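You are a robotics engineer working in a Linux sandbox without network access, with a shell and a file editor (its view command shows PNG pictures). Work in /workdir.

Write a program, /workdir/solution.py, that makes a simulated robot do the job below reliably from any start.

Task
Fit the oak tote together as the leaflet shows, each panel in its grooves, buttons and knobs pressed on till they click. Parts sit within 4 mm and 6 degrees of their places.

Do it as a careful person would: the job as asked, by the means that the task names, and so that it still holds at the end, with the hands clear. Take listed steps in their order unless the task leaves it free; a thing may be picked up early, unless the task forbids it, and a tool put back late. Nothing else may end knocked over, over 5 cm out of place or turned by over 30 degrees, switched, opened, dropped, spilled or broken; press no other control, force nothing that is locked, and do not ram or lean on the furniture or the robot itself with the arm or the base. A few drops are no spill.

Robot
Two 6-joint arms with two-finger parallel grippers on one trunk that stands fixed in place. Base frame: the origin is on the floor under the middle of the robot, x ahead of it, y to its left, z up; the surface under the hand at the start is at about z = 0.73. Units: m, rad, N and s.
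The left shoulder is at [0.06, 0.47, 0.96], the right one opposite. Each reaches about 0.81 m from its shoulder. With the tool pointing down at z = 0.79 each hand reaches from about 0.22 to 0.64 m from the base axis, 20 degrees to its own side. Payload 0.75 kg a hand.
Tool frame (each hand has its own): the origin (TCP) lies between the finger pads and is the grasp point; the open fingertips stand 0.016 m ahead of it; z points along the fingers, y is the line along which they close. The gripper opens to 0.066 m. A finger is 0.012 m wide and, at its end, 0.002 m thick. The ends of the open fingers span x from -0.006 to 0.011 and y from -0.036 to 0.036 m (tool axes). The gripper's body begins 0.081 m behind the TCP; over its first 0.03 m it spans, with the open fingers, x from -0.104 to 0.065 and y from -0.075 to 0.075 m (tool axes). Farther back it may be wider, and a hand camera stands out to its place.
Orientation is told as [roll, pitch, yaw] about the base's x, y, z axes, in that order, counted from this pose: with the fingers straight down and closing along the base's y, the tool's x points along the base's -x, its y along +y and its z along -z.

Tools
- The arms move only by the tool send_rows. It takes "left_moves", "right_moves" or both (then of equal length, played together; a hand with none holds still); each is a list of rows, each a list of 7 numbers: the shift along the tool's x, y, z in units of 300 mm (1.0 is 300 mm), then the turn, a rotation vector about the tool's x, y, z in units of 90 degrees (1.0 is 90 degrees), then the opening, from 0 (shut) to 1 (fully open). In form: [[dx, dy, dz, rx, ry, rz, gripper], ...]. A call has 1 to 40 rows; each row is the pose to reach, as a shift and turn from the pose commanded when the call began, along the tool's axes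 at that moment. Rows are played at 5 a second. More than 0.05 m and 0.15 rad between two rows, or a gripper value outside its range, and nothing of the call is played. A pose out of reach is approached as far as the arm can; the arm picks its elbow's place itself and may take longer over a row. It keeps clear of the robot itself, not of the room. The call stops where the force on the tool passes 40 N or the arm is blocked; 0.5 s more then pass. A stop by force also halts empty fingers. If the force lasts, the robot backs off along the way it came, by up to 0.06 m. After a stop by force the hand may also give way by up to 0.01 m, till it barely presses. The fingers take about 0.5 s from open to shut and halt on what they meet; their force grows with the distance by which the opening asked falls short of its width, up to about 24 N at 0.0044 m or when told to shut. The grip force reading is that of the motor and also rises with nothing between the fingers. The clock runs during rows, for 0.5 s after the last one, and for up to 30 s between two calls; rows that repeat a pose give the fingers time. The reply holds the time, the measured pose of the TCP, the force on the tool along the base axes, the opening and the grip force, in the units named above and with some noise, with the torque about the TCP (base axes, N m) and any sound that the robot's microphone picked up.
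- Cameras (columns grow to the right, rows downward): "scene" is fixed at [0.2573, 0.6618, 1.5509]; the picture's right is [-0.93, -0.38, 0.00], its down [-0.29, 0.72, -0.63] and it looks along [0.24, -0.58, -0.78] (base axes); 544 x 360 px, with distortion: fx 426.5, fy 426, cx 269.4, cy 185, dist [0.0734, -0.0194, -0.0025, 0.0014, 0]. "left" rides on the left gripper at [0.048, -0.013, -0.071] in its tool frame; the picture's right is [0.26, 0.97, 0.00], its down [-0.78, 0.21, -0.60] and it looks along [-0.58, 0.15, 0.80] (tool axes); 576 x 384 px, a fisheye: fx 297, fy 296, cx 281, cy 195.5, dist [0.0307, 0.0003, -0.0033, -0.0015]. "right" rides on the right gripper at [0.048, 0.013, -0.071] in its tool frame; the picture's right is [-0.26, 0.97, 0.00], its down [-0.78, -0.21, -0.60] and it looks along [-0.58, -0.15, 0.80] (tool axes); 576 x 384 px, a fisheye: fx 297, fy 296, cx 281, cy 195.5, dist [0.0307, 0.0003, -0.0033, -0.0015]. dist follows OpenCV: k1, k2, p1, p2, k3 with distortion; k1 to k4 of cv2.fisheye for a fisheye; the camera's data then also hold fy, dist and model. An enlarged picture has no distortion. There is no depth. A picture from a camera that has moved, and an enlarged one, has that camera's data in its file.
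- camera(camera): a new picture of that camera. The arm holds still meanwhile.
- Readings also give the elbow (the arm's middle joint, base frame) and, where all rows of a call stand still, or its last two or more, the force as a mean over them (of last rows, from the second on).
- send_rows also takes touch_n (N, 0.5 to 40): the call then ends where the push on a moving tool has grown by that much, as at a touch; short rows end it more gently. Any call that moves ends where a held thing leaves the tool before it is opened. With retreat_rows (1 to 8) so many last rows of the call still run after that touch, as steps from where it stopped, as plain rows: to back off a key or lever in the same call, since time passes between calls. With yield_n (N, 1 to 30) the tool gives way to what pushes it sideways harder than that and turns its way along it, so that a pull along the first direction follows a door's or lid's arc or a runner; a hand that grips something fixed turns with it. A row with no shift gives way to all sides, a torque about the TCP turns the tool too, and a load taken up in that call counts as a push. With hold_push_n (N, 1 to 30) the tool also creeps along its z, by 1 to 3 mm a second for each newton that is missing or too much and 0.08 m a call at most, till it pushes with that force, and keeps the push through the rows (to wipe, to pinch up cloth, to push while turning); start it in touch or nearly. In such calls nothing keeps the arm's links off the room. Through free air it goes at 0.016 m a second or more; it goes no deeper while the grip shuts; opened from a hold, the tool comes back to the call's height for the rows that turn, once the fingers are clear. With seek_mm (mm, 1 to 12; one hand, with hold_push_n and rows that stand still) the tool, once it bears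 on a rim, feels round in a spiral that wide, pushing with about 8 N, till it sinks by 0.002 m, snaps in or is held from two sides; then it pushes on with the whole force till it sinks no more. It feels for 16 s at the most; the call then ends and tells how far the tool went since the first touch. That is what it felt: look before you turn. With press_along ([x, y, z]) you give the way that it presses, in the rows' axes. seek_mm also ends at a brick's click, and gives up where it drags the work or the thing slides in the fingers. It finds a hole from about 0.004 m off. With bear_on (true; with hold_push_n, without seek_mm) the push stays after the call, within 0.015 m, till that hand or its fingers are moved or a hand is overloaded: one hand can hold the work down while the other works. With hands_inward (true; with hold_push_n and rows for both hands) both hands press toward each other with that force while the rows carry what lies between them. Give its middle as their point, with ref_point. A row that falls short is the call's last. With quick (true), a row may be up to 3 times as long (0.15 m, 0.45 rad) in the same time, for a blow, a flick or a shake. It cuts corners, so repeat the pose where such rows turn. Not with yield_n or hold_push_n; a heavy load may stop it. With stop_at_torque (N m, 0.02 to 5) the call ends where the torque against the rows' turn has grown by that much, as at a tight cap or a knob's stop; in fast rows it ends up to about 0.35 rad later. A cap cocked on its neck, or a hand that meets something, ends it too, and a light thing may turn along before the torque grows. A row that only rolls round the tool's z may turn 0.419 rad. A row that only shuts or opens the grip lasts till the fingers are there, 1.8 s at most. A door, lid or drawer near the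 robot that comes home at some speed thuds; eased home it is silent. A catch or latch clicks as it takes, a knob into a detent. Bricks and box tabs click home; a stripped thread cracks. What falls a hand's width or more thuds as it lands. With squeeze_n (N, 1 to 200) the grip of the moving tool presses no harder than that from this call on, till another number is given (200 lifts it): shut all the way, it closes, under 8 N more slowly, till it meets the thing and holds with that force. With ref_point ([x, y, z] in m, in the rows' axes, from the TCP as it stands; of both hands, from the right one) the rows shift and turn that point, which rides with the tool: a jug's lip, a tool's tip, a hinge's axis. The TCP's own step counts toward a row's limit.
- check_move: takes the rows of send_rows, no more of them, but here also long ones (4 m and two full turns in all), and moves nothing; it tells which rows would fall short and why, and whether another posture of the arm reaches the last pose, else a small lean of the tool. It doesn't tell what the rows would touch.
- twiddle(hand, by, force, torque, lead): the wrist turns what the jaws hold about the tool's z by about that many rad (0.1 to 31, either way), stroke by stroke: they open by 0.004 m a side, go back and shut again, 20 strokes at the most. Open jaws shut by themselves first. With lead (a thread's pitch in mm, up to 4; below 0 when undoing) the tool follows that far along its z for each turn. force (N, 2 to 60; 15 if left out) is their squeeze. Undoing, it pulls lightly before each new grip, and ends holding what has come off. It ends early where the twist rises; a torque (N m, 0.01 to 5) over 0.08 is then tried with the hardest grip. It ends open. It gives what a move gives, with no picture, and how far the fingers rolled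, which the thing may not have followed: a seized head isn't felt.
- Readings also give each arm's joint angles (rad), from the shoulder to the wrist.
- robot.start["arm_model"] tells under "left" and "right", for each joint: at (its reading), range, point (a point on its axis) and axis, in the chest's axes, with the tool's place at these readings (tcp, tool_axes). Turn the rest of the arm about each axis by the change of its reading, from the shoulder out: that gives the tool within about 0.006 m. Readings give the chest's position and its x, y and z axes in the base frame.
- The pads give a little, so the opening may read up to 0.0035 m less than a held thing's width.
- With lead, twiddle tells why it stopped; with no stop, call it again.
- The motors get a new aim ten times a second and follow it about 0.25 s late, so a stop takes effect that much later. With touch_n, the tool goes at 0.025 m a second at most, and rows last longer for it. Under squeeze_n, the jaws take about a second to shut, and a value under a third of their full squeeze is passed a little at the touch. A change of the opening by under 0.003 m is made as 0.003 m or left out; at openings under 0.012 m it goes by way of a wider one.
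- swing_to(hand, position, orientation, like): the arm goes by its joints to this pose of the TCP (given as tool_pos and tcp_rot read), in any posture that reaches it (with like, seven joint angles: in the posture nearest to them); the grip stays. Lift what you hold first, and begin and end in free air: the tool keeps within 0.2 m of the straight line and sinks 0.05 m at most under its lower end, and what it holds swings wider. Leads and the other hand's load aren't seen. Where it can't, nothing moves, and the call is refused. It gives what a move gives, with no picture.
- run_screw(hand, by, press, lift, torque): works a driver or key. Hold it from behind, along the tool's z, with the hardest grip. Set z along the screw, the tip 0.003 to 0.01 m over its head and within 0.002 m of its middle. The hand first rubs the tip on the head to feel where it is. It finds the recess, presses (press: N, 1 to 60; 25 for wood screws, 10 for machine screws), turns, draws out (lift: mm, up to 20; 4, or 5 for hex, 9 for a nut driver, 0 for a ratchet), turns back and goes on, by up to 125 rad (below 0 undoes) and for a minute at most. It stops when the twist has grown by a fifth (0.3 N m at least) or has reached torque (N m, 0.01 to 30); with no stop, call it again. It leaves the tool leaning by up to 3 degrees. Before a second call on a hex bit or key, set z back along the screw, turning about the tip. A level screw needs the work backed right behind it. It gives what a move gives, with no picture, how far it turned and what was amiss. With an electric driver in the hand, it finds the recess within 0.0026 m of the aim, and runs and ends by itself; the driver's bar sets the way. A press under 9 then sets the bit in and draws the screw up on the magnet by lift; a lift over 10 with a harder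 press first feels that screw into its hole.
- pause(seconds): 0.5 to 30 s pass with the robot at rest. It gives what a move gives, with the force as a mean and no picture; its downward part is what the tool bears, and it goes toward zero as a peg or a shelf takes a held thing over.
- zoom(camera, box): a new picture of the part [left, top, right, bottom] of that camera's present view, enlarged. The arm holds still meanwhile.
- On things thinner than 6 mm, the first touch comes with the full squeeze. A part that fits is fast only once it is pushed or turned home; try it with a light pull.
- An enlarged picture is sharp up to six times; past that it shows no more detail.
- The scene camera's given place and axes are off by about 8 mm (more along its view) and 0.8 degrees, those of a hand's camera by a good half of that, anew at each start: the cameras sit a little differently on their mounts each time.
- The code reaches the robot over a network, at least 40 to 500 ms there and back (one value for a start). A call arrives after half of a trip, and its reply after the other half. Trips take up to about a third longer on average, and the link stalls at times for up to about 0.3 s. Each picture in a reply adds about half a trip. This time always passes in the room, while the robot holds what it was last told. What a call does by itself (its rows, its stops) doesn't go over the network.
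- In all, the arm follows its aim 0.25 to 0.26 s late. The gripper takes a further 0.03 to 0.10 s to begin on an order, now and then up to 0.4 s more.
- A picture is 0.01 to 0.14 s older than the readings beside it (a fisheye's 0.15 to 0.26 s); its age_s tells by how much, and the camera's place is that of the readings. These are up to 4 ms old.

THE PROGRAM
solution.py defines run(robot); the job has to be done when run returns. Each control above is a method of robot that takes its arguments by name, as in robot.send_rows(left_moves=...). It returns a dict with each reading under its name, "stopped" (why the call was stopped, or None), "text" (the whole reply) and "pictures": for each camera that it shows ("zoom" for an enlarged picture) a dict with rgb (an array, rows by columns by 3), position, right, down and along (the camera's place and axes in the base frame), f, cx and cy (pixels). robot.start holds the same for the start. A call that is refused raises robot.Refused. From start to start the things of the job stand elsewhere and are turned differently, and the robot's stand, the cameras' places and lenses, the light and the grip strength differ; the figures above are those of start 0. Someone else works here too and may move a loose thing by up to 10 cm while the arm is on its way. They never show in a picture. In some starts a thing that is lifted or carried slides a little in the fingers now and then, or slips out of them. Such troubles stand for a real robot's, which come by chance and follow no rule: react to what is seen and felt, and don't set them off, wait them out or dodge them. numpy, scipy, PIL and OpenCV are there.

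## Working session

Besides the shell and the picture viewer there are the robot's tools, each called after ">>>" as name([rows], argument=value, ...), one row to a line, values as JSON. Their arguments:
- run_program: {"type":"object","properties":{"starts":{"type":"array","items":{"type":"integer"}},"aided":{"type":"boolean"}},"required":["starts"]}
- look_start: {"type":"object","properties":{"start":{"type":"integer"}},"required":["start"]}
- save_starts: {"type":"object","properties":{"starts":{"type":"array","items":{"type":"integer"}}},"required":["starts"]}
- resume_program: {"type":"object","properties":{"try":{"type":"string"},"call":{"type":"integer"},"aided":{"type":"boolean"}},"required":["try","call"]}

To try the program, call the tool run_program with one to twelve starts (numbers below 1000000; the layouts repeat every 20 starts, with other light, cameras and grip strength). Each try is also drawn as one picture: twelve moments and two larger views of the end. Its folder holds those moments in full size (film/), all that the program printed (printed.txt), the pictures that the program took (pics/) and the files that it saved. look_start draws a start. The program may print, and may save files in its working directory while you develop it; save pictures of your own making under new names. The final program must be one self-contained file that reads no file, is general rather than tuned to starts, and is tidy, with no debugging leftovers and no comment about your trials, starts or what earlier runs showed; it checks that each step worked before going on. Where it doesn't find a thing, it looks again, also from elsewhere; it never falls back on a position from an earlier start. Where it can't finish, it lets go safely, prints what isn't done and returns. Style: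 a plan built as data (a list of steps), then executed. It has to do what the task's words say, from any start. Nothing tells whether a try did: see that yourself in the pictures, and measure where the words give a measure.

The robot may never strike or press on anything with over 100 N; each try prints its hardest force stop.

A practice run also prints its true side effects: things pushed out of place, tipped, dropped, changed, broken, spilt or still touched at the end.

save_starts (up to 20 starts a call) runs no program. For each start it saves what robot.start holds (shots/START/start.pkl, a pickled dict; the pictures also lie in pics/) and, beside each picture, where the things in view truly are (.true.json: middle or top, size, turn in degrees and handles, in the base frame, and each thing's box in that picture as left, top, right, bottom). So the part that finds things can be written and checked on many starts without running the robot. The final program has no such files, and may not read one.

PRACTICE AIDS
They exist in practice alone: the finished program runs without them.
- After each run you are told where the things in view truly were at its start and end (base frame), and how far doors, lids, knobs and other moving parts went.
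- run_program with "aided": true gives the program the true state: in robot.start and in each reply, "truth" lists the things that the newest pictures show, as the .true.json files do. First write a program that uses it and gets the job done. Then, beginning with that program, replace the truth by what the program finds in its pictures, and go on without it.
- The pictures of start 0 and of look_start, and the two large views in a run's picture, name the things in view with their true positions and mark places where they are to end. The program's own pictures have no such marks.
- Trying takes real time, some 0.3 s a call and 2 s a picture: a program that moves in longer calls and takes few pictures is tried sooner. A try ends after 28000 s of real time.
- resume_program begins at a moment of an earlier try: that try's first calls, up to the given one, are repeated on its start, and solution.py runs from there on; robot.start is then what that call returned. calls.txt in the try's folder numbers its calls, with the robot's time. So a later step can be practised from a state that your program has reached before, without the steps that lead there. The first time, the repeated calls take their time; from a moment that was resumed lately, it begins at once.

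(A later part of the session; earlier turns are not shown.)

View /workdir/tmp/a.png

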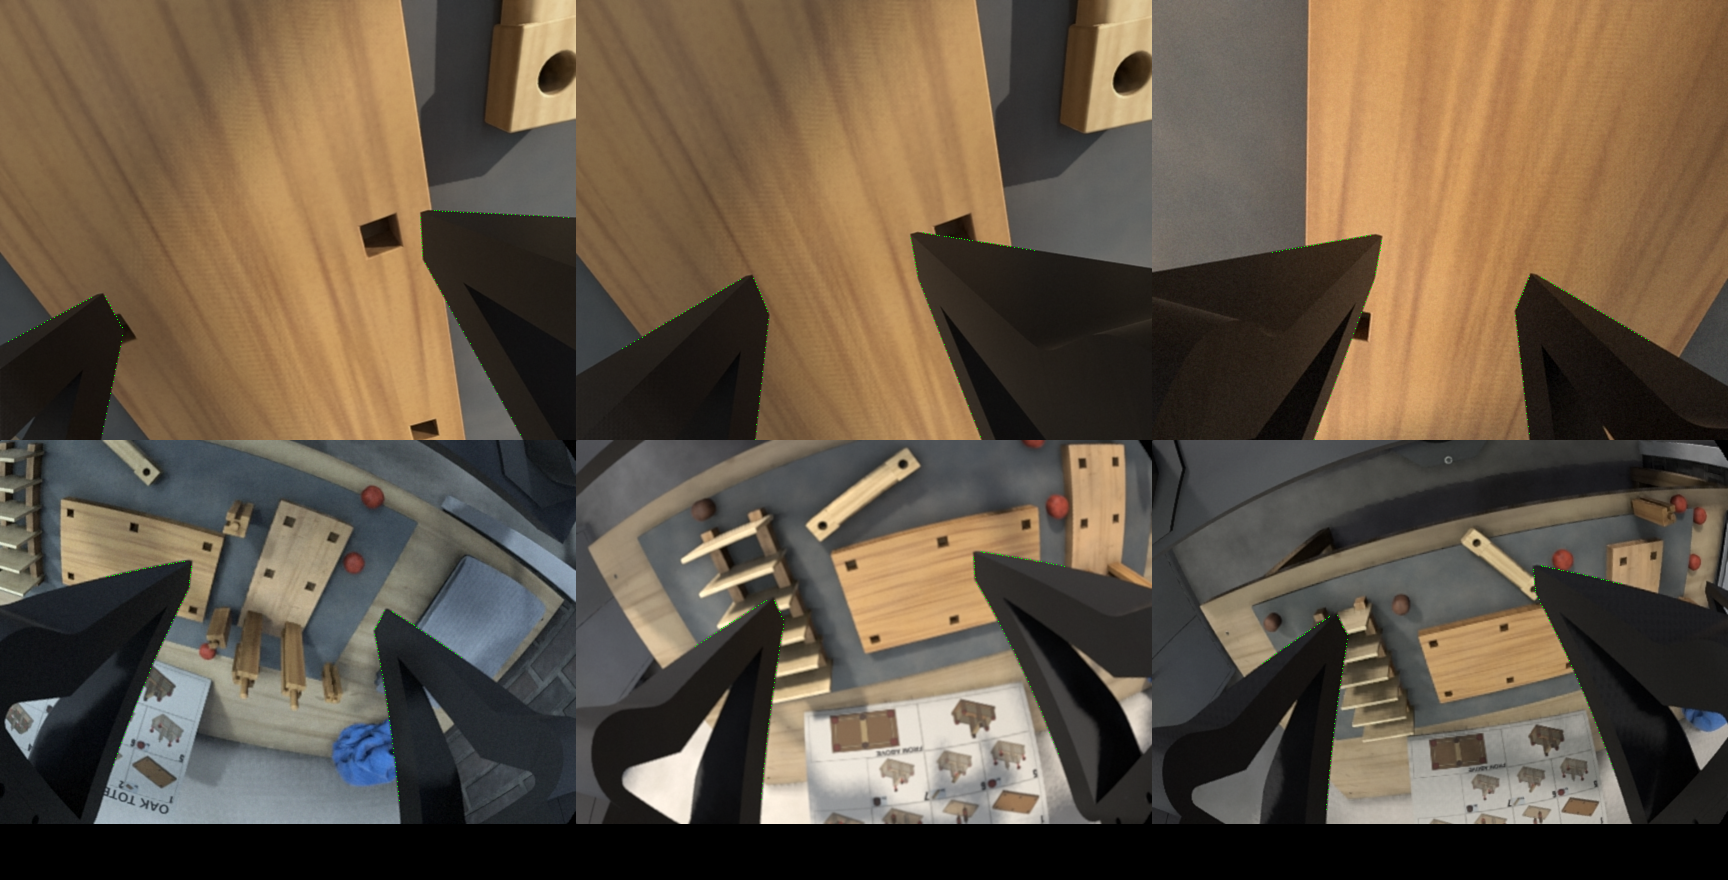

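```bash
cd /workdir && ls && cat src/a_geom.py src/b_kin.py
```

```text
ba.py
dev.py
fing.py
fing2.py
pics
runs
shots
solution.py
src
start0
t1.py
t2.py
t3.py
tmp
x1.py
x2.py
import math
import time

import cv2
import numpy as np
from scipy import ndimage
from scipy.spatial.transform import Rotation

# --------------------------------------------------------------------------------------
# Poses (4 x 4 matrices, metres) and cameras
# --------------------------------------------------------------------------------------
EX, EY, EZ = np.eye(3)
DEG = math.pi / 180
TOOL_DOWN = np.diag([-1.0, 1.0, -1.0])


def unit(v):
    v = np.asarray(v, float)
    return v / (np.linalg.norm(v, axis=-1, keepdims=True) + 1e-12)


def norm(v):
    return float(np.linalg.norm(v))


def wrap(angle, period=2 * math.pi):
    return (angle + period / 2) % period - period / 2


def rot(vec):
    return cv2.Rodrigues(np.asarray(vec, float).reshape(3, 1))[0]


def rotvec(R):
    return Rotation.from_matrix(R[:3, :3]).as_rotvec()


def pose(R=None, p=(0, 0, 0)):
    T = np.eye(4)
    if R is not None:
        T[:3, :3] = R[:3, :3]
    T[:3, 3] = p
    return T


def shift(x=0.0, y=0.0, z=0.0):
    return pose(None, (x, y, z))


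def upright(p, yaw=0.0):
    return pose(rot(EZ * yaw), p)


def moved(T, d):
    return pose(T, T[:3, 3] + d)


def inv(T):
    return pose(T[:3, :3].T, -T[:3, :3].T @ T[:3, 3])


def apply(T, pts):
    return np.asarray(pts, float) @ T[:3, :3].T + T[:3, 3]


def twist(v):
    """Pose of a small shift v[:3] and turn v[3:]."""
    return pose(rot(v[3:]), v[:3])


def untwist(T):
    return np.r_[T[:3, 3], rotvec(T)]


def yaw_of(T):
    return math.atan2(T[1, 0], T[0, 0])


def turn_between(A, B):
    return math.acos(min(1.0, max(-1.0, (np.sum(A[:3, :3] * B[:3, :3]) - 1) / 2)))


def blend(A, B, s):
    return pose(A[:3, :3] @ rot(s * rotvec(A[:3, :3].T @ B[:3, :3])), (1 - s) * A[:3, 3] + s * B[:3, 3])


def axes_from(z, y):
    """Rotation with the given z axis and a y axis as near to y as it can be."""
    z = unit(z)
    y = unit(y - z * np.dot(y, z))
    return np.column_stack([np.cross(y, z), y, z])


def skews(v):
    S = np.zeros(v.shape[:-1] + (3, 3))
    S[..., 0, 1], S[..., 0, 2], S[..., 1, 2] = -v[..., 2], v[..., 1], -v[..., 0]
    return S - np.swapaxes(S, -1, -2)


class Picture:
    """One picture with its lens; `told` is the camera's pose as the robot gives it."""

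    def __init__(self, data):
        self.rgb = np.ascontiguousarray(data["rgb"])
        self.h, self.w = self.rgb.shape[:2]
        self.f = np.array([data["f"], data.get("fy", data["f"])], float)
        self.c = np.array([data["cx"], data["cy"]], float)
        self.model = data.get("model") if "dist" in data else None
        self.dist = np.array(data.get("dist", []), float)
        U, _, Vt = np.linalg.svd(np.column_stack([data["right"], data["down"], data["along"]]))
        self.told = pose(U @ Vt, data["position"])
        self.T = self.told.copy()

    def pixels(self, P):
        """Pixels of points given in the camera's frame."""
        P = np.asarray(P, float)
        if self.model == "fisheye":
            r = np.hypot(P[..., 0], P[..., 1]) + 1e-12
            t = np.minimum(np.arctan2(r, P[..., 2]), 1.6)
            t2, k = t * t, self.dist
            xy = P[..., :2] * (t * (1 + t2 * (k[0] + t2 * (k[1] + t2 * (k[2] + t2 * k[3])))) / r)[..., None]
        else:
            xy = P[..., :2] / np.maximum(P[..., 2:], 1e-4)
            if self.model:
                x, y, k = np.clip(xy[..., 0], -1.3, 1.3), np.clip(xy[..., 1], -1.3, 1.3), self.dist
                r2 = x * x + y * y
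                g = 1 + r2 * (k[0] + r2 * (k[1] + r2 * k[4]))
                xy = np.stack([x * g + 2 * k[2] * x * y + k[3] * (r2 + 2 * x * x),
                               y * g + k[2] * (r2 + 2 * y * y) + 2 * k[3] * x * y], -1)
        return xy * self.f + self.c

    def rays(self, uv):
        """Unit directions, in the camera's frame, of pixels."""
        goal = (np.asarray(uv, float) - self.c) / self.f
        if self.model == "fisheye":
            d = np.linalg.norm(goal, axis=-1) + 1e-12
            t, k = d.copy(), self.dist
            for _ in range(8):
                t2 = t * t
                t = d / (1 + t2 * (k[0] + t2 * (k[1] + t2 * (k[2] + t2 * k[3]))))
            return np.concatenate([goal * (np.sin(t) / d)[..., None], np.cos(t)[..., None]], -1)
        P = np.concatenate([goal, np.ones(goal.shape[:-1] + (1,))], -1)
        for _ in range(6 if self.model else 0):
            P[..., :2] += goal - (self.pixels(P) - self.c) / self.f
        return unit(P)

    def project(self, pts):
        return self.pixels(apply(inv(self.T), pts))

    def on_level(self, uv, z):
        """Where the rays of these pixels meet the level plane at height z."""
        d = self.rays(uv) @ self.T[:3, :3].T
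        return self.T[:3, 3] + d * ((z - self.T[2, 3]) / np.minimum(d[..., 2:], -1e-3))

    def inside(self, uv, margin=0):
        return ((uv[..., 0] >= margin) & (uv[..., 0] <= self.w - 1 - margin)
                & (uv[..., 1] >= margin) & (uv[..., 1] <= self.h - 1 - margin))


# --------------------------------------------------------------------------------------
# Kinematics of one arm: waist, shoulder, elbow and a ball wrist
# --------------------------------------------------------------------------------------
class Chain:
    def __init__(self, model, chest):
        keep = [0, 1, 3, 4, 5, 6]
        self.at = np.array(model["at"])[keep]
        self.range = np.array(model["range"])[keep]
        self.points = np.array(model["point"])[keep] + chest
        self.axes = unit(np.array(model["axis"])[keep])
        self.shoulder = self.points[1]
        upper, fore = self.points[2] - self.points[1], self.points[4] - self.points[2]
        self.upper, self.fore = norm(upper), norm(fore)
        self.hand = norm(np.array(model["tcp"]) + chest - self.points[4])
        self.crank = math.asin(np.dot(np.cross(EZ, unit(upper)), self.axes[1])) - self.at[1]
        self.sense = float(np.sign(self.axes[0][2]))

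    def frames(self, q):
        """Points on the six axes, the axes, and the tool's pose."""
        R0 = rot(EZ * self.sense * q[0])
        R1 = R0 @ rot(EY * (q[1] + self.crank))
        R2 = R0 @ rot(EY * (q[1] + q[2]))
        R3 = R2 @ rot(EZ * self.sense * q[3])
        R4 = R3 @ rot(EY * q[4])
        R5 = R4 @ rot(EZ * self.sense * q[5])
        elbow = self.shoulder + R1[:, 2] * self.upper
        wrist = elbow + R2[:, 2] * self.fore
        points = np.array([self.shoulder, self.shoulder, elbow, wrist, wrist, wrist])
        axes = np.array([EZ * self.sense, R0[:, 1], R0[:, 1], R2[:, 2] * self.sense, R3[:, 1], R4[:, 2] * self.sense])
        return points, axes, pose(R5, wrist + R5[:, 2] * self.hand)

    def solve(self, T, near=None, flip=False):
        """Joint angles for a tool pose (None if out of reach), and the room left to the nearest limit."""
        w = T[:3, 3] - self.hand * T[:3, 2] - self.shoulder
        d = norm(w)
        a, b = self.upper, self.fore
        if d >= a + b - 1e-4 or d < 0.17:
            return None, min(a + b - d, d - 0.17) * 10 - 0.01
        bend = math.pi - math.acos((a * a + b * b - d * d) / (2 * a * b))
        lean = math.atan2(math.hypot(w[0], w[1]), w[2]) - math.acos((a * a + d * d - b * b) / (2 * a * d))
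        heading = math.atan2(w[1], w[0])
        M = (rot(EZ * heading) @ rot(EY * (lean + bend))).T @ T[:3, :3]
        pitch = math.acos(min(1.0, max(-1.0, M[2, 2])))
        first, last = math.atan2(M[1, 2], M[0, 2]), math.atan2(M[2, 1], -M[2, 0])
        ways = [(first, pitch, last), (wrap(first + math.pi), -pitch, wrap(last + math.pi))]
        ways = [np.array([heading * self.sense, lean - self.crank, bend + self.crank,
                          u * self.sense, v, x * self.sense]) for u, v, x in ways]
        q = ways[flip] if near is None else min(ways, key=lambda q: np.abs(q - near).sum())
        return q, min(float(np.min(np.minimum(q - self.range[:, 0], self.range[:, 1] - q))), bend - 0.1)
```

```bash
cd /workdir && cat src/c_fit.py && cat x1.py x2.py && cat dev.py
```

```text
# --------------------------------------------------------------------------------------
# Shapes, and fitting their edges to pictures
# --------------------------------------------------------------------------------------
class Shape:
    """Straight edges, turned outlines about vertical axes, and boxes that fill the solid."""

    def __init__(self, spacing):
        self.spacing = spacing
        self.P, self.D, self.id = np.zeros((0, 3)), np.zeros((0, 3)), np.zeros(0, int)
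        self.boxes = np.zeros((0, 2, 3))
        self.turned = []

    def line(self, a, b):
        a, b = np.array(a, float), np.array(b, float)
        n = max(3, int(norm(b - a) / self.spacing))
        self.P = np.vstack([self.P, a + np.outer((np.arange(n) + 1) / (n + 1), b - a)])
        self.D = np.vstack([self.D, np.tile(unit(b - a), (n, 1))])
        self.id = np.r_[self.id, np.full(n, self.id.max(initial=-1) + 1)]
        return self

    def loop(self, corners, z):
        for a, b in zip(corners, corners[1:] + corners[:1]):
            self.line((*a, z), (*b, z))
        return self

    def prism(self, corners, z0, z1):
        for c in corners:
            self.line((*c, z0), (*c, z1))
        return self.loop(corners, z0).loop(corners, z1)

    def ring(self, x, y, z, r):
        n = max(16, int(6.3 * r / self.spacing))
        a = np.arange(n) * 2 * math.pi / n
        self.P = np.vstack([self.P, np.column_stack([x + r * np.cos(a), y + r * np.sin(a), np.full(n, z)])])
        self.D = np.vstack([self.D, np.column_stack([-np.sin(a), np.cos(a), 0 * a])])
        self.id = np.r_[self.id, self.id.max(initial=-1) + 1 + np.arange(n) * 4 // n]
        return self

    def lathe(self, profile):
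        """A convex body of revolution about the z axis, from (radius, height) pairs."""
        a = np.arange(48) * math.pi / 24
        self.turned.append(np.array([[r * math.cos(t), r * math.sin(t), z] for r, z in profile for t in a]))
        r, z = np.array(profile).T
        wide = z[r > 0.8 * r.max()]
        return self.solid((-0.56 * r.max(), -0.56 * r.max(), wide.min()), (0.56 * r.max(), 0.56 * r.max(), wide.max()))

    def solid(self, lo, hi):
        self.boxes = np.vstack([self.boxes, [[lo, hi]]])
        return self

    def block(self, lo, hi):
        corners = [(lo[0], lo[1]), (hi[0], lo[1]), (hi[0], hi[1]), (lo[0], hi[1])]
        return self.prism(corners, lo[2], hi[2]).solid(lo, hi)

    def edges(self, eye):
        """Points, directions and line numbers of the edges as seen from `eye` (shape's frame)."""
        parts = [(self.P, self.D, self.id)]
        for k, skin in enumerate(self.turned):
            view = axes_from(skin.mean(0) - eye, unit([0.31, 0.57, 0.76]))
            flat = (skin - eye) @ view
            rim = skin[cv2.convexHull((1000 * flat[:, :2] / flat[:, 2:]).astype(np.float32), returnPoints=False)[:, 0]]
            rim = np.vstack([rim, rim[:1]])
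            steps = np.diff(rim, axis=0)
            run = np.r_[0, np.cumsum(np.linalg.norm((steps @ view)[:, :2], axis=1))]
            n = max(24, int(run[-1] / self.spacing))
            at = (np.arange(n) + 0.5) / n * run[-1]
            P = np.column_stack([np.interp(at, run, rim[:, i]) for i in range(3)])
            D = unit(steps[np.searchsorted(run, at) - 1] @ view * [1, 1, 0]) @ view.T
            parts.append((P, D, 500 + 10 * k + np.arange(n) * 8 // n))
        return [np.concatenate(x) for x in zip(*parts)]


def square(x, y, hx, hy=None):
    hy = hx if hy is None else hy
    return [(x - hx, y - hy), (x + hx, y - hy), (x + hx, y + hy), (x - hx, y + hy)]


def hidden(eye, pts, solids, slack=0.0004):
    """Which points are hidden from the eye by the boxes of these (shape, pose) pairs."""
    out = np.zeros(len(pts), bool)
    for shape, T in solids:
        if not len(shape.boxes):
            continue
        Ti = inv(T)
        o = apply(Ti, eye)
        d = apply(Ti, pts) - o
        d[np.abs(d) < 1e-9] = 1e-9
        t0 = (shape.boxes[:, 0] + slack - o)[:, None] / d
        t1 = (shape.boxes[:, 1] - slack - o)[:, None] / d
        enter, leave = np.minimum(t0, t1).max(2), np.maximum(t0, t1).min(2)
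        out |= ((enter < leave) & (enter < 1) & (leave > 0)).any(0)
    return out


def tones(pic):
    """The picture in channels in which an edge counts alike in light and in shade."""
    if not hasattr(pic, "tone"):
        v = np.log(cv2.GaussianBlur(pic.rgb.astype(np.float32), (0, 0), 0.7) + 20)
        chroma = cv2.GaussianBlur(np.dstack([v[..., 0] - v[..., 2], v[..., 0] - v[..., 1]]), (0, 0), 0.8)
        pic.tone = np.dstack([v.mean(2), chroma * np.float32([1.0, 1.2])])
    return pic.tone


def sample(image, uv):
    flat = uv.reshape(len(uv), -1, 2).astype(np.float32)
    out = cv2.remap(image, flat, None, cv2.INTER_LINEAR, borderMode=cv2.BORDER_REPLICATE)
    return out.reshape(uv.shape[:-1] + image.shape[2:])


class Fit:
    """Result of a fit: the motion found, its information matrix and how well the edges agreed."""
    motion, pivot, info, score, count, support = np.eye(4), np.zeros(3), np.zeros((6, 6)), 0.0, 0, 0.0


def edge_points(pic, movers, solids, limit):
    """Visible edge points of the movers: place, pixel, normal in the picture, line number."""
    eye = pic.T[:3, 3]
    parts = []
    for k, (shape, T) in enumerate(movers):
        P, D, ids = shape.edges(apply(inv(T), eye))
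        parts.append((apply(T, P), D @ T[:3, :3].T, ids + 1000 * k))
    P, D, ids = (np.concatenate(x) for x in zip(*parts))
    C = apply(inv(pic.T), P)
    uv = pic.pixels(C)
    step = pic.project(P + D * 1e-4) - uv
    size = np.linalg.norm(step, axis=1) * np.linalg.norm(C, axis=1) / pic.f[0] / 1e-4
    ok = (C[:, 2] > 0.015) & pic.inside(uv, 5) & (size > 0.2)
    if hasattr(pic, "blind"):
        ok[ok] = ~pic.blind[uv[ok, 1].astype(int), uv[ok, 0].astype(int)]
    keep = np.flatnonzero(ok)
    keep = keep[~hidden(eye, P[keep], list(movers) + list(solids))]
    cells = np.floor(uv[keep] / 3).astype(int) @ [1, 1000] + ids[keep] * 1000000
    keep = keep[np.sort(np.unique(cells, return_index=True)[1])]
    if len(keep) > limit:
        keep = keep[np.linspace(0, len(keep) - 1, limit).astype(int)]
    tangent = unit(step[keep])
    return P[keep], uv[keep], np.column_stack([-tangent[:, 1], tangent[:, 0]]), ids[keep]


def edge_candidates(pic, uv, normal, reach, most=5):
    """For each point, the offsets along its normal at which an edge crosses, and their strengths."""
    across = np.arange(-reach - 2, reach + 3, dtype=float)
    tangent = np.column_stack([normal[:, 1], -normal[:, 0]])
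    grid = (uv[:, None, None] + normal[:, None, None] * across[None, :, None, None]
            + tangent[:, None, None] * np.array([-2.0, 0.0, 2.0])[None, None, :, None])
    strip = sample(tones(pic), grid)
    line = strip.mean(2)
    g = np.linalg.norm(line[:, 2:] - line[:, :-2], axis=-1) / 2
    sideways = np.linalg.norm(strip[:, 2:-2, 2] - strip[:, 2:-2, 0], axis=-1) / 4
    a, b, c = g[:, :-2], g[:, 1:-1], g[:, 2:]
    strength = b ** 2 / (b ** 2 + 0.02 ** 2) * b / (b + 0.02) * b ** 2 / (b ** 2 + 1.5 * sideways ** 2 + 1e-9)
    strength *= (b > a) & (b >= c)
    offset = across[2:-2] + np.clip(0.5 * (a - c) / np.minimum(a - 2 * b + c, -1e-9), -0.5, 0.5)
    best = np.argsort(-strength, axis=1)[:, :most]
    return np.take_along_axis(offset, best, 1), np.take_along_axis(strength, best, 1)


def measure(pics, movers, solids, pivot, cov, limit, least=3, widest=45):
    rows = []
    for pic in pics:
        P, uv, normal, ids = edge_points(pic, movers, solids, limit)
        if len(P) < 4:
            continue
        slope = np.stack([np.sum((pic.project(P + e * 1e-5) - uv) * normal, 1) for e in np.eye(3)], 1) / 1e-5
        J = np.hstack([slope, np.cross(P - pivot, slope)])
        spread = np.sqrt(np.sum(J @ cov * J, 1))
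        reach = int(np.clip(2.5 * np.percentile(spread, 90), least, widest))
        offset, strength = edge_candidates(pic, uv, normal, reach, 3 + reach // 6)
        pad = ((0, 0), (0, 10 - offset.shape[1]))
        rows.append((J, np.pad(offset, pad), np.pad(strength, pad), ids + 100000 * len(rows), P))
    if not rows:
        return None
    J, offset, strength, ids, P = (np.concatenate(x) for x in zip(*rows))
    used = strength.any(0)
    return J, offset[:, used], strength[:, used], ids, P


def climb(J, offset, strength, weight, starts, widths, pull):
    """Moves many guesses at once uphill on the edge agreement; `pull` is the prior's whitened mean."""
    x = starts.astype(np.float32)
    J, offset, strength = (v.astype(np.float32) for v in (J, offset, strength))
    JJ = (J[:, :, None] * J[:, None, :]).reshape(len(J), 36)
    for width in widths:
        r = offset[None] - (x @ J.T)[..., None]
        w = strength * np.exp(np.maximum(-0.5 / width ** 2 * r * r, -20))
        total = w.sum(2)
        k = weight / (total + 0.15) / width ** 2
        H = ((k * total) @ JJ).reshape(-1, 6, 6).astype(float) + np.eye(6)
        x = (x + np.linalg.solve(H, ((k * (w * r).sum(2)) @ J - (x - pull))[..., None])[..., 0]).astype(np.float32)
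    r = offset[None] - (x @ J.T)[..., None]
    agree = (strength * np.exp(np.maximum(-0.5 / widths[-1] ** 2 * r * r, -20))).max(2)
    return x, H, agree


def fit(pics, movers, solids, pivot, cov, guesses=60, limit=260):
    """Finds the rigid motion that lays the movers' edges on those in the pictures.

    `cov` is the covariance of that motion (shift, then turn about `pivot`, in base axes)."""
    out = Fit()
    out.pivot = pivot = np.array(pivot, float)
    values, vectors = np.linalg.eigh(cov)
    root = vectors * np.sqrt(np.maximum(values, 1e-14))
    rng = np.random.default_rng(0)
    total = np.zeros(6)
    for stage in range(3):
        now = shift(*pivot) @ twist(total) @ shift(*-pivot)
        data = measure(pics, [(s, now @ T) for s, T in movers], solids, pivot + total[:3],
                       cov * (1, 0.01, 0)[stage], limit * (1, 2, 2)[stage], (4, 5, 3)[stage])
        if data is None or not data[1].shape[1]:
            return out
        J, offset, strength, ids, _ = data
        _, index, counts = np.unique(ids, return_inverse=True, return_counts=True)
        weight = (1 / np.sqrt(counts[index])).astype(np.float32)
        J = J @ root
        pull = np.linalg.solve(root, -total)
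        if stage == 0:
            wide = float(np.clip(0.35 * np.median(np.linalg.norm(J, axis=1)), 1.5, 6))
            starts = rng.normal(size=(guesses, 6)) * np.linspace(0, 1.2, guesses)[:, None]
            x, H, agree = climb(J, offset, strength, weight, starts, np.geomspace(wide, 1.1, 9), pull)
        else:
            x, H, agree = climb(J, offset, strength, weight, np.zeros((1, 6)),
                                (1.5, 1.2, 1.0, 1.0) if stage == 1 else (1.0, 0.8, 0.8, 0.8), pull)
        best = int(np.argmax(agree @ weight - 0.25 * np.sum((x - pull) ** 2, 1)))
        step = root @ x[best]
        total = np.r_[total[:3] + step[:3], rotvec(rot(step[3:]) @ rot(total[3:]))]
    out.motion, out.twist = shift(*pivot) @ twist(total) @ shift(*-pivot), total
    unroot = np.linalg.inv(root)
    out.info = unroot.T @ (H[best] - np.eye(6)) @ unroot
    out.support = float(agree[best] @ weight)
    out.score, out.count = out.support / float(weight.sum()), len(J)
    out.surprise = norm(unroot @ total)
    return out


def spread(shifts, turns):
    """Covariance of a motion from its standard deviations in mm and degrees."""
    return np.diag(np.r_[np.ones(3) * shifts * 1e-3, np.ones(3) * turns * DEG] ** 2)
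import pickle
LOG=[]
def rd(r,h):
    return pose(Rotation.from_euler('xyz',r[h+'_tcp_rot']).as_matrix()@TOOL_DOWN,r[h+'_tool_pos'])
class A:
    def __init__(s,robot,h):
        s.r=robot;s.h=h;s.cmd=rd(robot.start,h);s.now=s.cmd.copy();s.grip=1.0
        s.ch=Chain(robot.start['arm_model'][h],np.array(robot.start['chest position']))
    def go(s,T,step=0.03,ang=0.12,hold=0,**kw):
        n=max(1,int(math.ceil(max(norm(T[:3,3]-s.cmd[:3,3])/step,turn_between(T,s.cmd)/ang))))
        rows=[]
        for i in list(range(1,n+1))+[n]*hold:
            v=untwist(inv(s.cmd)@blend(s.cmd,T,i/n))
            rows.append(list(v[:3]/0.3)+list(v[3:]/(math.pi/2))+[s.grip])
        r=s.r.send_rows(**{s.h+'_moves':rows},**kw)
        s.cmd=T.copy(); s.now=rd(r,s.h); s.last=r
        LOG.append(('move',s.h,T.copy(),{k:v for k,v in r.items() if k!='pictures'}))
        print(s.h,'t',r['t'],'err mm',np.round((s.now[:3,3]-T[:3,3])*1000,1),'deg',np.round(rotvec(s.now[:3,:3]@T[:3,:3].T)/DEG,2),'F',r[s.h+'_contact_force'],r['stopped'],list(r.get('pictures',{})))
        return r
    def pic(s,box=None):
        r=s.r.camera(camera=s.h) if box is None else s.r.zoom(camera=s.h,box=list(box))
        LOG.append(('pic',s.h,box,r)); return r
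def P(x,y,z,yaw=0,tilt=0,side=0):
    return pose(rot(EZ*yaw*DEG)@rot(-EY*tilt*DEG)@rot(EX*side*DEG)@TOOL_DOWN,(x,y,z))
import builtins
OUT=open('out.txt','w')
def print(*a,**k): builtins.print(*a,**k,file=OUT); OUT.flush()

def zoomat(robot,name,lens,T,pt,size):
    d=apply(inv(T),pt); r=size/2/d[2]*norm(d)/d[2]
    c=d[:2]/d[2]
    uv=lens.pixels([[c[0]-r,c[1],1],[c[0]+r,c[1],1]])
    box=[max(0,uv[0,0]),max(0,uv[:,1].mean()-10),min(lens.w,uv[1,0]),min(lens.h,uv[:,1].mean()+10)]
    if name=='scene': box=[box[0],max(0,uv[:,1].mean()-(box[2]-box[0])/3.1),box[2],min(lens.h,uv[:,1].mean()+(box[2]-box[0])/3.1)]
    try:
        r=robot.zoom(camera=name,box=[int(round(b)) for b in box]); LOG.append(('pic',name,box,r)); print(name,box,r['pictures']['zoom']['f'])
    except robot.Refused as e: print('refused',box,e)

def run(robot):
    L,R=A(robot,'left'),A(robot,'right')
    LOG.append(('start',None,None,robot.start))
    L.go(P(.3,.4,1.05)); 
    T0=P(.44,-.1,.9,20,15)
    R.go(T0,hold=2)
    for i in range(6): R.go(T0)
    for i in range(3):
        r=robot.pause(seconds=1); LOG.append(('pause','right',T0,r))
    q0,_=R.ch.solve(T0)
    for j in range(6):
        for u in [4,8,12,16,20,24,28,32,28,24,20,16,12,8,4,0,-4,-8,-12,-16,-20,-24,-20,-16,-12,-8,-4,0]:
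            q=q0.copy(); q[j]+=u*1e-3
            R.go(R.ch.frames(q)[2]); LOG[-1]+=(j,u)
    R.go(P(.46,-.02,.85,90,0)); R.go(P(.47,0,.82,90,0))
    for g in(1,.75,.5,.25,0):
        R.grip=g; R.go(R.cmd,hold=4); R.pic(); R.pic((120,150,460,160))
    R.grip=1; R.go(P(.44,-.1,.9,20,15)); R.go(P(.3,-.35,1.05))
    L.go(P(.42,.1,1.0,-45,0)); L.go(P(.45,.06,.95,-90,0)); L.go(P(.45,.06,.84,-90,0))
    for g in(1,.75,.5,.25,0):
        L.grip=g; L.go(L.cmd,hold=4); L.pic(); L.pic((110,150,450,160))
    pickle.dump(LOG,open('log.pkl','wb'))
import pickle,glob,os,json,sys
import numpy as np, cv2
np.set_printoptions(precision=4,suppress=True,linewidth=160)
def sheet(ims,cols,path='tmp/a.png',scale=1.0,rgb=True):
    h=max(i.shape[0] for i in ims); w=max(i.shape[1] for i in ims)
    out=np.zeros((h*((len(ims)+cols-1)//cols),w*cols,3),np.uint8)
    for k,i in enumerate(ims):
        if i.ndim==2: i=np.dstack([i]*3)
        out[k//cols*h:k//cols*h+i.shape[0],k%cols*w:k%cols*w+i.shape[1]]=i
    if scale!=1: out=cv2.resize(out,None,fx=scale,fy=scale,interpolation=cv2.INTER_AREA if scale<1 else cv2.INTER_CUBIC)
    cv2.imwrite(path,out[...,::-1] if rgb else out)
def last(n=-1): return sorted(glob.glob('runs/*'))[n]
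def draw(pic,items,solids=(),scale=1,col=(0,255,0),im=None,g=None):
    if im is None: im=cv2.resize(pic.rgb,None,fx=scale,fy=scale,interpolation=cv2.INTER_CUBIC)
    if items:
        P,uv,n,ids=g['edge_points'](pic,items,solids,100000)
        for u in np.round((uv+.5)*scale-.5).astype(int):
            if 0<=u[1]<im.shape[0] and 0<=u[0]<im.shape[1]: im[u[1],u[0]]=col
    return im
```

View /workdir/start0/pics/000_scene.png

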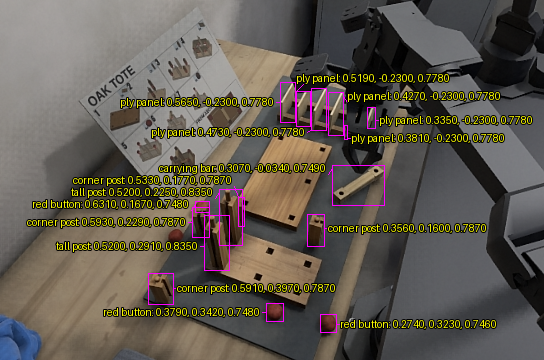

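```bash
cd /workdir && cat ba.py | head -120; ls runs tmp runs/006_start0/pics | head -120
```

```text
from dev import *
exec(open('src/a_geom.py').read()+open('src/b_kin.py').read()+open('src/c_fit.py').read()+open('x1.py').read())
th=dict(bx=480,by=10,bz=757,bhx=76.5,bhy=134,hole=7.5,pitch=115,matz=739,mx0=285,mx1=635,my0=-370,my1=410,
 sx0=328,sx1=542,sy0=205,sy1=311,sz=757,shole=7.5,sh0=350,sh1=435,
 half=13,gw=3.7,gd=7,ten=7,tl=14,cb=73,pr=5.5,tb=140,
 pl=50.5,pt=3,ph=35.5,ry=30,rw=7,rz=760,rx0=320,rx1=580,slot=3.7,
 bl=73,bw=13,bh=10,be=47,bhole=6.5,bp=57.5)
th.update(bx=480.01,by=10.01,bz=758.6,bhx=78.1,bhy=136.1,hole=6.81,pitch=116.01,mx0=280.3,mx1=639.3,my0=-390.2,my1=410.1,sx0=324.6,sx1=545.1,sy0=203.7,sy1=312.5,sz=758.6,shole=6.8,half=13.01,gw=3.5,gd=6.9,ten=6.01,tl=16.01,cb=71.1,pr=4.7,tb=139.7,pl=49.9,pt=2.9,ph=34.8,ry=32.3,rw=6.9,rz=759.9,slot=3.5,bl=72.97,bw=13.01,bh=9.6,be=43.55,bhole=5.3,bp=58,rx0=320.3,rx1=579.6)
th.update({f'o{i}{k}':0. for i in range(7) for k in 'xya'})
def post(t,grooves,body,total):
    h,w,d=t['half'],t['gw'],t['gd']; c=[]
    for k in range(4):
        R=rot(EZ*k*math.pi/2)[:2,:2]
        c+=[tuple(R@p) for p in ([(h,-h),(h,-w),(h-d,-w),(h-d,w),(h,w)] if k in grooves else [(h,-h)])]
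    s=Shape(.002).prism(c,0,body).block((-t['ten'],-t['ten'],-t['tl']),(t['ten'],t['ten'],0))
    top=total-t['tl']
    s.lathe([(t['pr'],body),(t['pr'],top-.001),(t['pr']-.001,top)])
    s.solid((d-h,d-h,0),(h-d,h-d,body))
    for k in range(4):
        R=rot(EZ*k*math.pi/2)
        for a,b in ([(-h,-w),(w,h)] if k in grooves else [(-h,h)]):
            p=np.array([R@[h-d-.001,a,0],R@[h,b,body]]); s.solid(p.min(0),p.max(0))
    return s
def scene(th,start):
    t={k:v/1000 for k,v in th.items()}
    out=[]
    b=Shape(.004).block((-t['bhx'],-t['bhy'],t['matz']-t['bz']),(t['bhx'],t['bhy'],0)); b.spacing=.0015
    for x in(-.5,.5):
        for y in(-1,0,1): b.loop(square(x*t['pitch'],y*t['pitch'],t['hole']),0)
    out.append((b,shift(t['bx'],t['by'],t['bz'])))
    out.append((Shape(.008).loop([(t['mx0'],t['my0']),(t['mx1'],t['my0']),(t['mx1'],t['my1']),(t['mx0'],t['my1'])],t['matz']),np.eye(4)))
    s=Shape(.004).block((t['sx0'],t['sy0'],t['matz']),(t['sx1'],t['sy1'],t['sz'])); s.spacing=.0015
    for x in(t['sh0'],t['sh1']):
        for y in(.225,.291): s.loop(square(x,y,t['shole']),t['sz'])
    out.append((s,np.eye(4)))
    tp=post(t,(0,2),t['tb'],.185); cp=post(t,(0,1),t['cb'],.097)
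    for y in(.225,.291): out.append((tp,upright((.52,y,.743+t['tl']),-math.pi/2)))
    pn=Shape(.003).block((-t['pt'],-t['pl'],-t['ph']),(t['pt'],t['pl'],t['ph']))
    for k in range(6): out.append((pn,shift(.335+.046*k,-.23,.7785)))
    r=Shape(.002); xs=[t['rx0']]+[.335+.046*k+u*t['slot'] for k in range(6) for u in(-1,1)]+[t['rx1']]
    for y in(-.23-t['ry'],-.23+t['ry']):
        for a,b in zip(xs[::2],xs[1::2]): r.block((a,y-t['rw'],t['matz']),(b,y+t['rw'],t['rz']))
    out.append((r,np.eye(4)))
    def off(i): return upright((t[f'o{i}x'],t[f'o{i}y'],0),t[f'o{i}a']*20)
    if start==0:
        for i,(x,y,a) in enumerate([(.591,.397,-169),(.593,.229,108),(.356,.16,-177),(.533,.177,-68)]): out.append((cp,upright((x,y,.739+t['tl']),a*DEG)@off(i)))
        br=Shape(.002)
        for u in(-1,1):
            lo,hi=sorted((u*t['be'],u*t['bl'])); br.block((lo,-t['bw'],-t['bh']),(hi,t['bw'],t['bh'])).ring(u*t['bp'],0,t['bh'],t['bhole'])
        br.solid((-t['be'],-.011,-.008),(t['be'],.011,.008))
        out.append((br,upright((.307,-.034,.749),59*DEG)@off(4)))
    return out
def groups(run):
    LOG=pickle.load(open(f'runs/{run}/log.pkl','rb')); G=[]; cur={}
    for i,l in enumerate(LOG):
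        if l[0]=='move': cur.pop(l[1],None); lastm=l[3]
        if l[0]=='pic':
            h=l[1]; pic=Picture(list(l[3]['pictures'].values())[0]); pic.i=i
            if h not in cur: cur[h]=dict(h=h,pics=[],r=lastm,start=int(run.split('start')[1]),run=run); G.append(cur[h])
            cur[h]['pics'].append(pic)
    return G
if __name__=='__main__':
    G=groups('005_start0')+groups('006_start0')+groups('005_start9')+groups('005_start13')[::1]
    SC={s:scene(th,s) for s in(0,9,13)}
    for g in G:
        p0=g['pics'][0]; piv=rd(g['r'],g['h'])[:3,3] if g['h']!='scene' else p0.T[:3,3]
        f=fit([p0],SC[g['start']],[],piv,spread(8,2.5 if g['h']!='scene' else .8),guesses=150)
        g['T']=inv(f.motion)@p0.told; g['score']=f.score
    G=[g for g in G if g['score']>.2]; print(len(G))
    keys=list(th)
    for it in range(6):
        SC={s:scene(th,s) for s in(0,9,13)}
        PS={s:[scene({**th,k:th[k]+1e-3},s) for k in keys] for s in(0,9,13)}
        A_=np.eye(len(keys))*.1; b_=np.zeros(len(keys)); back=[]; res=[]
        for i,k in enumerate(keys):
            if k[0]=='o': A_[i,i]+=10; b_[i]-=10*th[k]
        for g in G:
            rows=[]
            for pic in g['pics']:
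                pic.T=g['T']; eye=pic.T[:3,3]; sc=SC[g['start']]
                def pts(sc): return np.concatenate([apply(T,s.P) for s,T in sc])
                key=g['start']
                if (key,it) not in PS:
                    P0=pts(sc); PS[key,it]=(P0,np.concatenate([s.D@T[:3,:3].T for s,T in sc]),np.stack([(q-P0)/1e-3 if len(q:=pts(x))==len(P0) else P0*0 for x in PS[key]],-1))
                P0,D0,dP=PS[key,it]
                C=apply(inv(pic.T),P0); uv=pic.pixels(C)
                ok=np.flatnonzero((C[:,2]>.02)&pic.inside(uv,6)); ok=ok[~hidden(eye,P0[ok],sc)]
                if len(ok)<5: continue
                Pp=P0[ok]; uv=uv[ok]; t_=unit(pic.project(Pp+D0[ok]*1e-4)-uv); n=np.column_stack([-t_[:,1],t_[:,0]])
                sl=np.stack([np.sum((pic.project(Pp+e*1e-5)-uv)*n,1) for e in np.eye(3)],1)/1e-5
                sig=np.maximum(np.linalg.norm(sl,axis=1)*[.001,.0007,.0005,.0004,.0003,.0003][it],.8)
                o,st=edge_candidates(pic,uv,n,int(min(25,2.5*sig.max()+2)))
                w=st*np.exp(-.5*(o/sig[:,None])**2); tot=w.sum(1); r=(w*o).sum(1)/(tot+1e-9); w=tot/(tot+.15)/sig**2
                res.append(r[tot>.3])
                rows.append((np.hstack([sl,np.cross(Pp-eye,sl),np.einsum('ni,nik->nk',sl,dP[ok])]),r,w))
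            if not rows: continue
            J,r,w=(np.concatenate(x) for x in zip(*rows)); H=J.T@(J*w[:,None]); gr=J.T@(w*r)
            Hi=np.linalg.inv(H[:6,:6]+np.diag([1e4]*3+[1e3]*3)); A_+=H[6:,6:]-H[6:,:6]@Hi@H[:6,6:]; b_+=gr[6:]-H[6:,:6]@Hi@gr[:6]; back.append((g,Hi,H[:6,6:],gr[:6])); g['info']=H[:6,:6]
        d=np.linalg.solve(A_,b_)
        for k,v in zip(keys,d): th[k]+=v
        for g,Hi,B,gr in back:
            e=g['T'][:3,3].copy(); g['T']=inv(shift(*e)@twist(Hi@(gr-B@d))@shift(*-e))@g['T']
        print(it,np.std(np.concatenate(res)))
    print({k:round(float(v),2) for k,v in th.items()})
    pickle.dump((th,[{k:v for k,v in g.items() if k!='pics'}|dict(told=g['pics'][0].told,idx=g['pics'][0].i) for g in G]),open('tmp/ba.pkl','wb'))
    sc=scene(th,0); ims=[]
    for g in G:
        for p in g['pics']:
            if g['run']=='006_start0' and p.i in(13,56,69): p.T=g['T']; ims.append(draw(p,sc,g=globals()))
    sheet(ims,3)
runs:
002_start1
003_start0
004_start0
005_start0
005_start13
005_start9
006_start0
006_start12
007_start9

runs/006_start0/pics:
000_left.json
000_left.png
000_right.json
000_right.png
000_scene.json
000_scene.png
002_left.json
002_left.png
005_right.json
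005_right.png
006_zoom.json
006_zoom.png
007_zoom.json
007_zoom.png
008_zoom.json
008_zoom.png
009_zoom.json
009_zoom.png
010_zoom.json
010_zoom.png
013_left.json
013_left.png
014_zoom.json
014_zoom.png
015_zoom.json
015_zoom.png
017_left.json
017_left.png
018_zoom.json
018_zoom.png
021_left.json
021_left.png
022_zoom.json
022_zoom.png
023_zoom.json
023_zoom.png
026_left.json
026_left.png
027_zoom.json
027_zoom.png
028_zoom.json
028_zoom.png
029_zoom.json
029_zoom.png
031_left.json
031_left.png
033_zoom.json
033_zoom.png
034_zoom.json
034_zoom.png
036_left.json
036_left.png
039_left.json
039_left.png
040_zoom.json
040_zoom.png
042_left.json
042_left.png
045_left.json
045_left.png
046_zoom.json
046_zoom.png
048_left.json
048_left.png
051_left.json
051_left.png
052_zoom.json
052_zoom.png
054_left.json
054_left.png
057_left.json
057_left.png
059_right.json
059_right.png
060_zoom.json
060_zoom.png
061_zoom.json
061_zoom.png
064_right.json
064_right.png
065_zoom.json
065_zoom.png
066_zoom.json
066_zoom.png
069_right.json
069_right.png
070_zoom.json
070_zoom.png
072_right.json
072_right.png
073_zoom.json
073_zoom.png
076_right.json
076_right.png
078_right.json
078_right.png
081_right.json
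081_right.png
082_zoom.json
082_zoom.png
083_zoom.json
083_zoom.png
086_right.json
086_right.png
087_zoom.json
087_zoom.png
089_right.json
089_right.png
```

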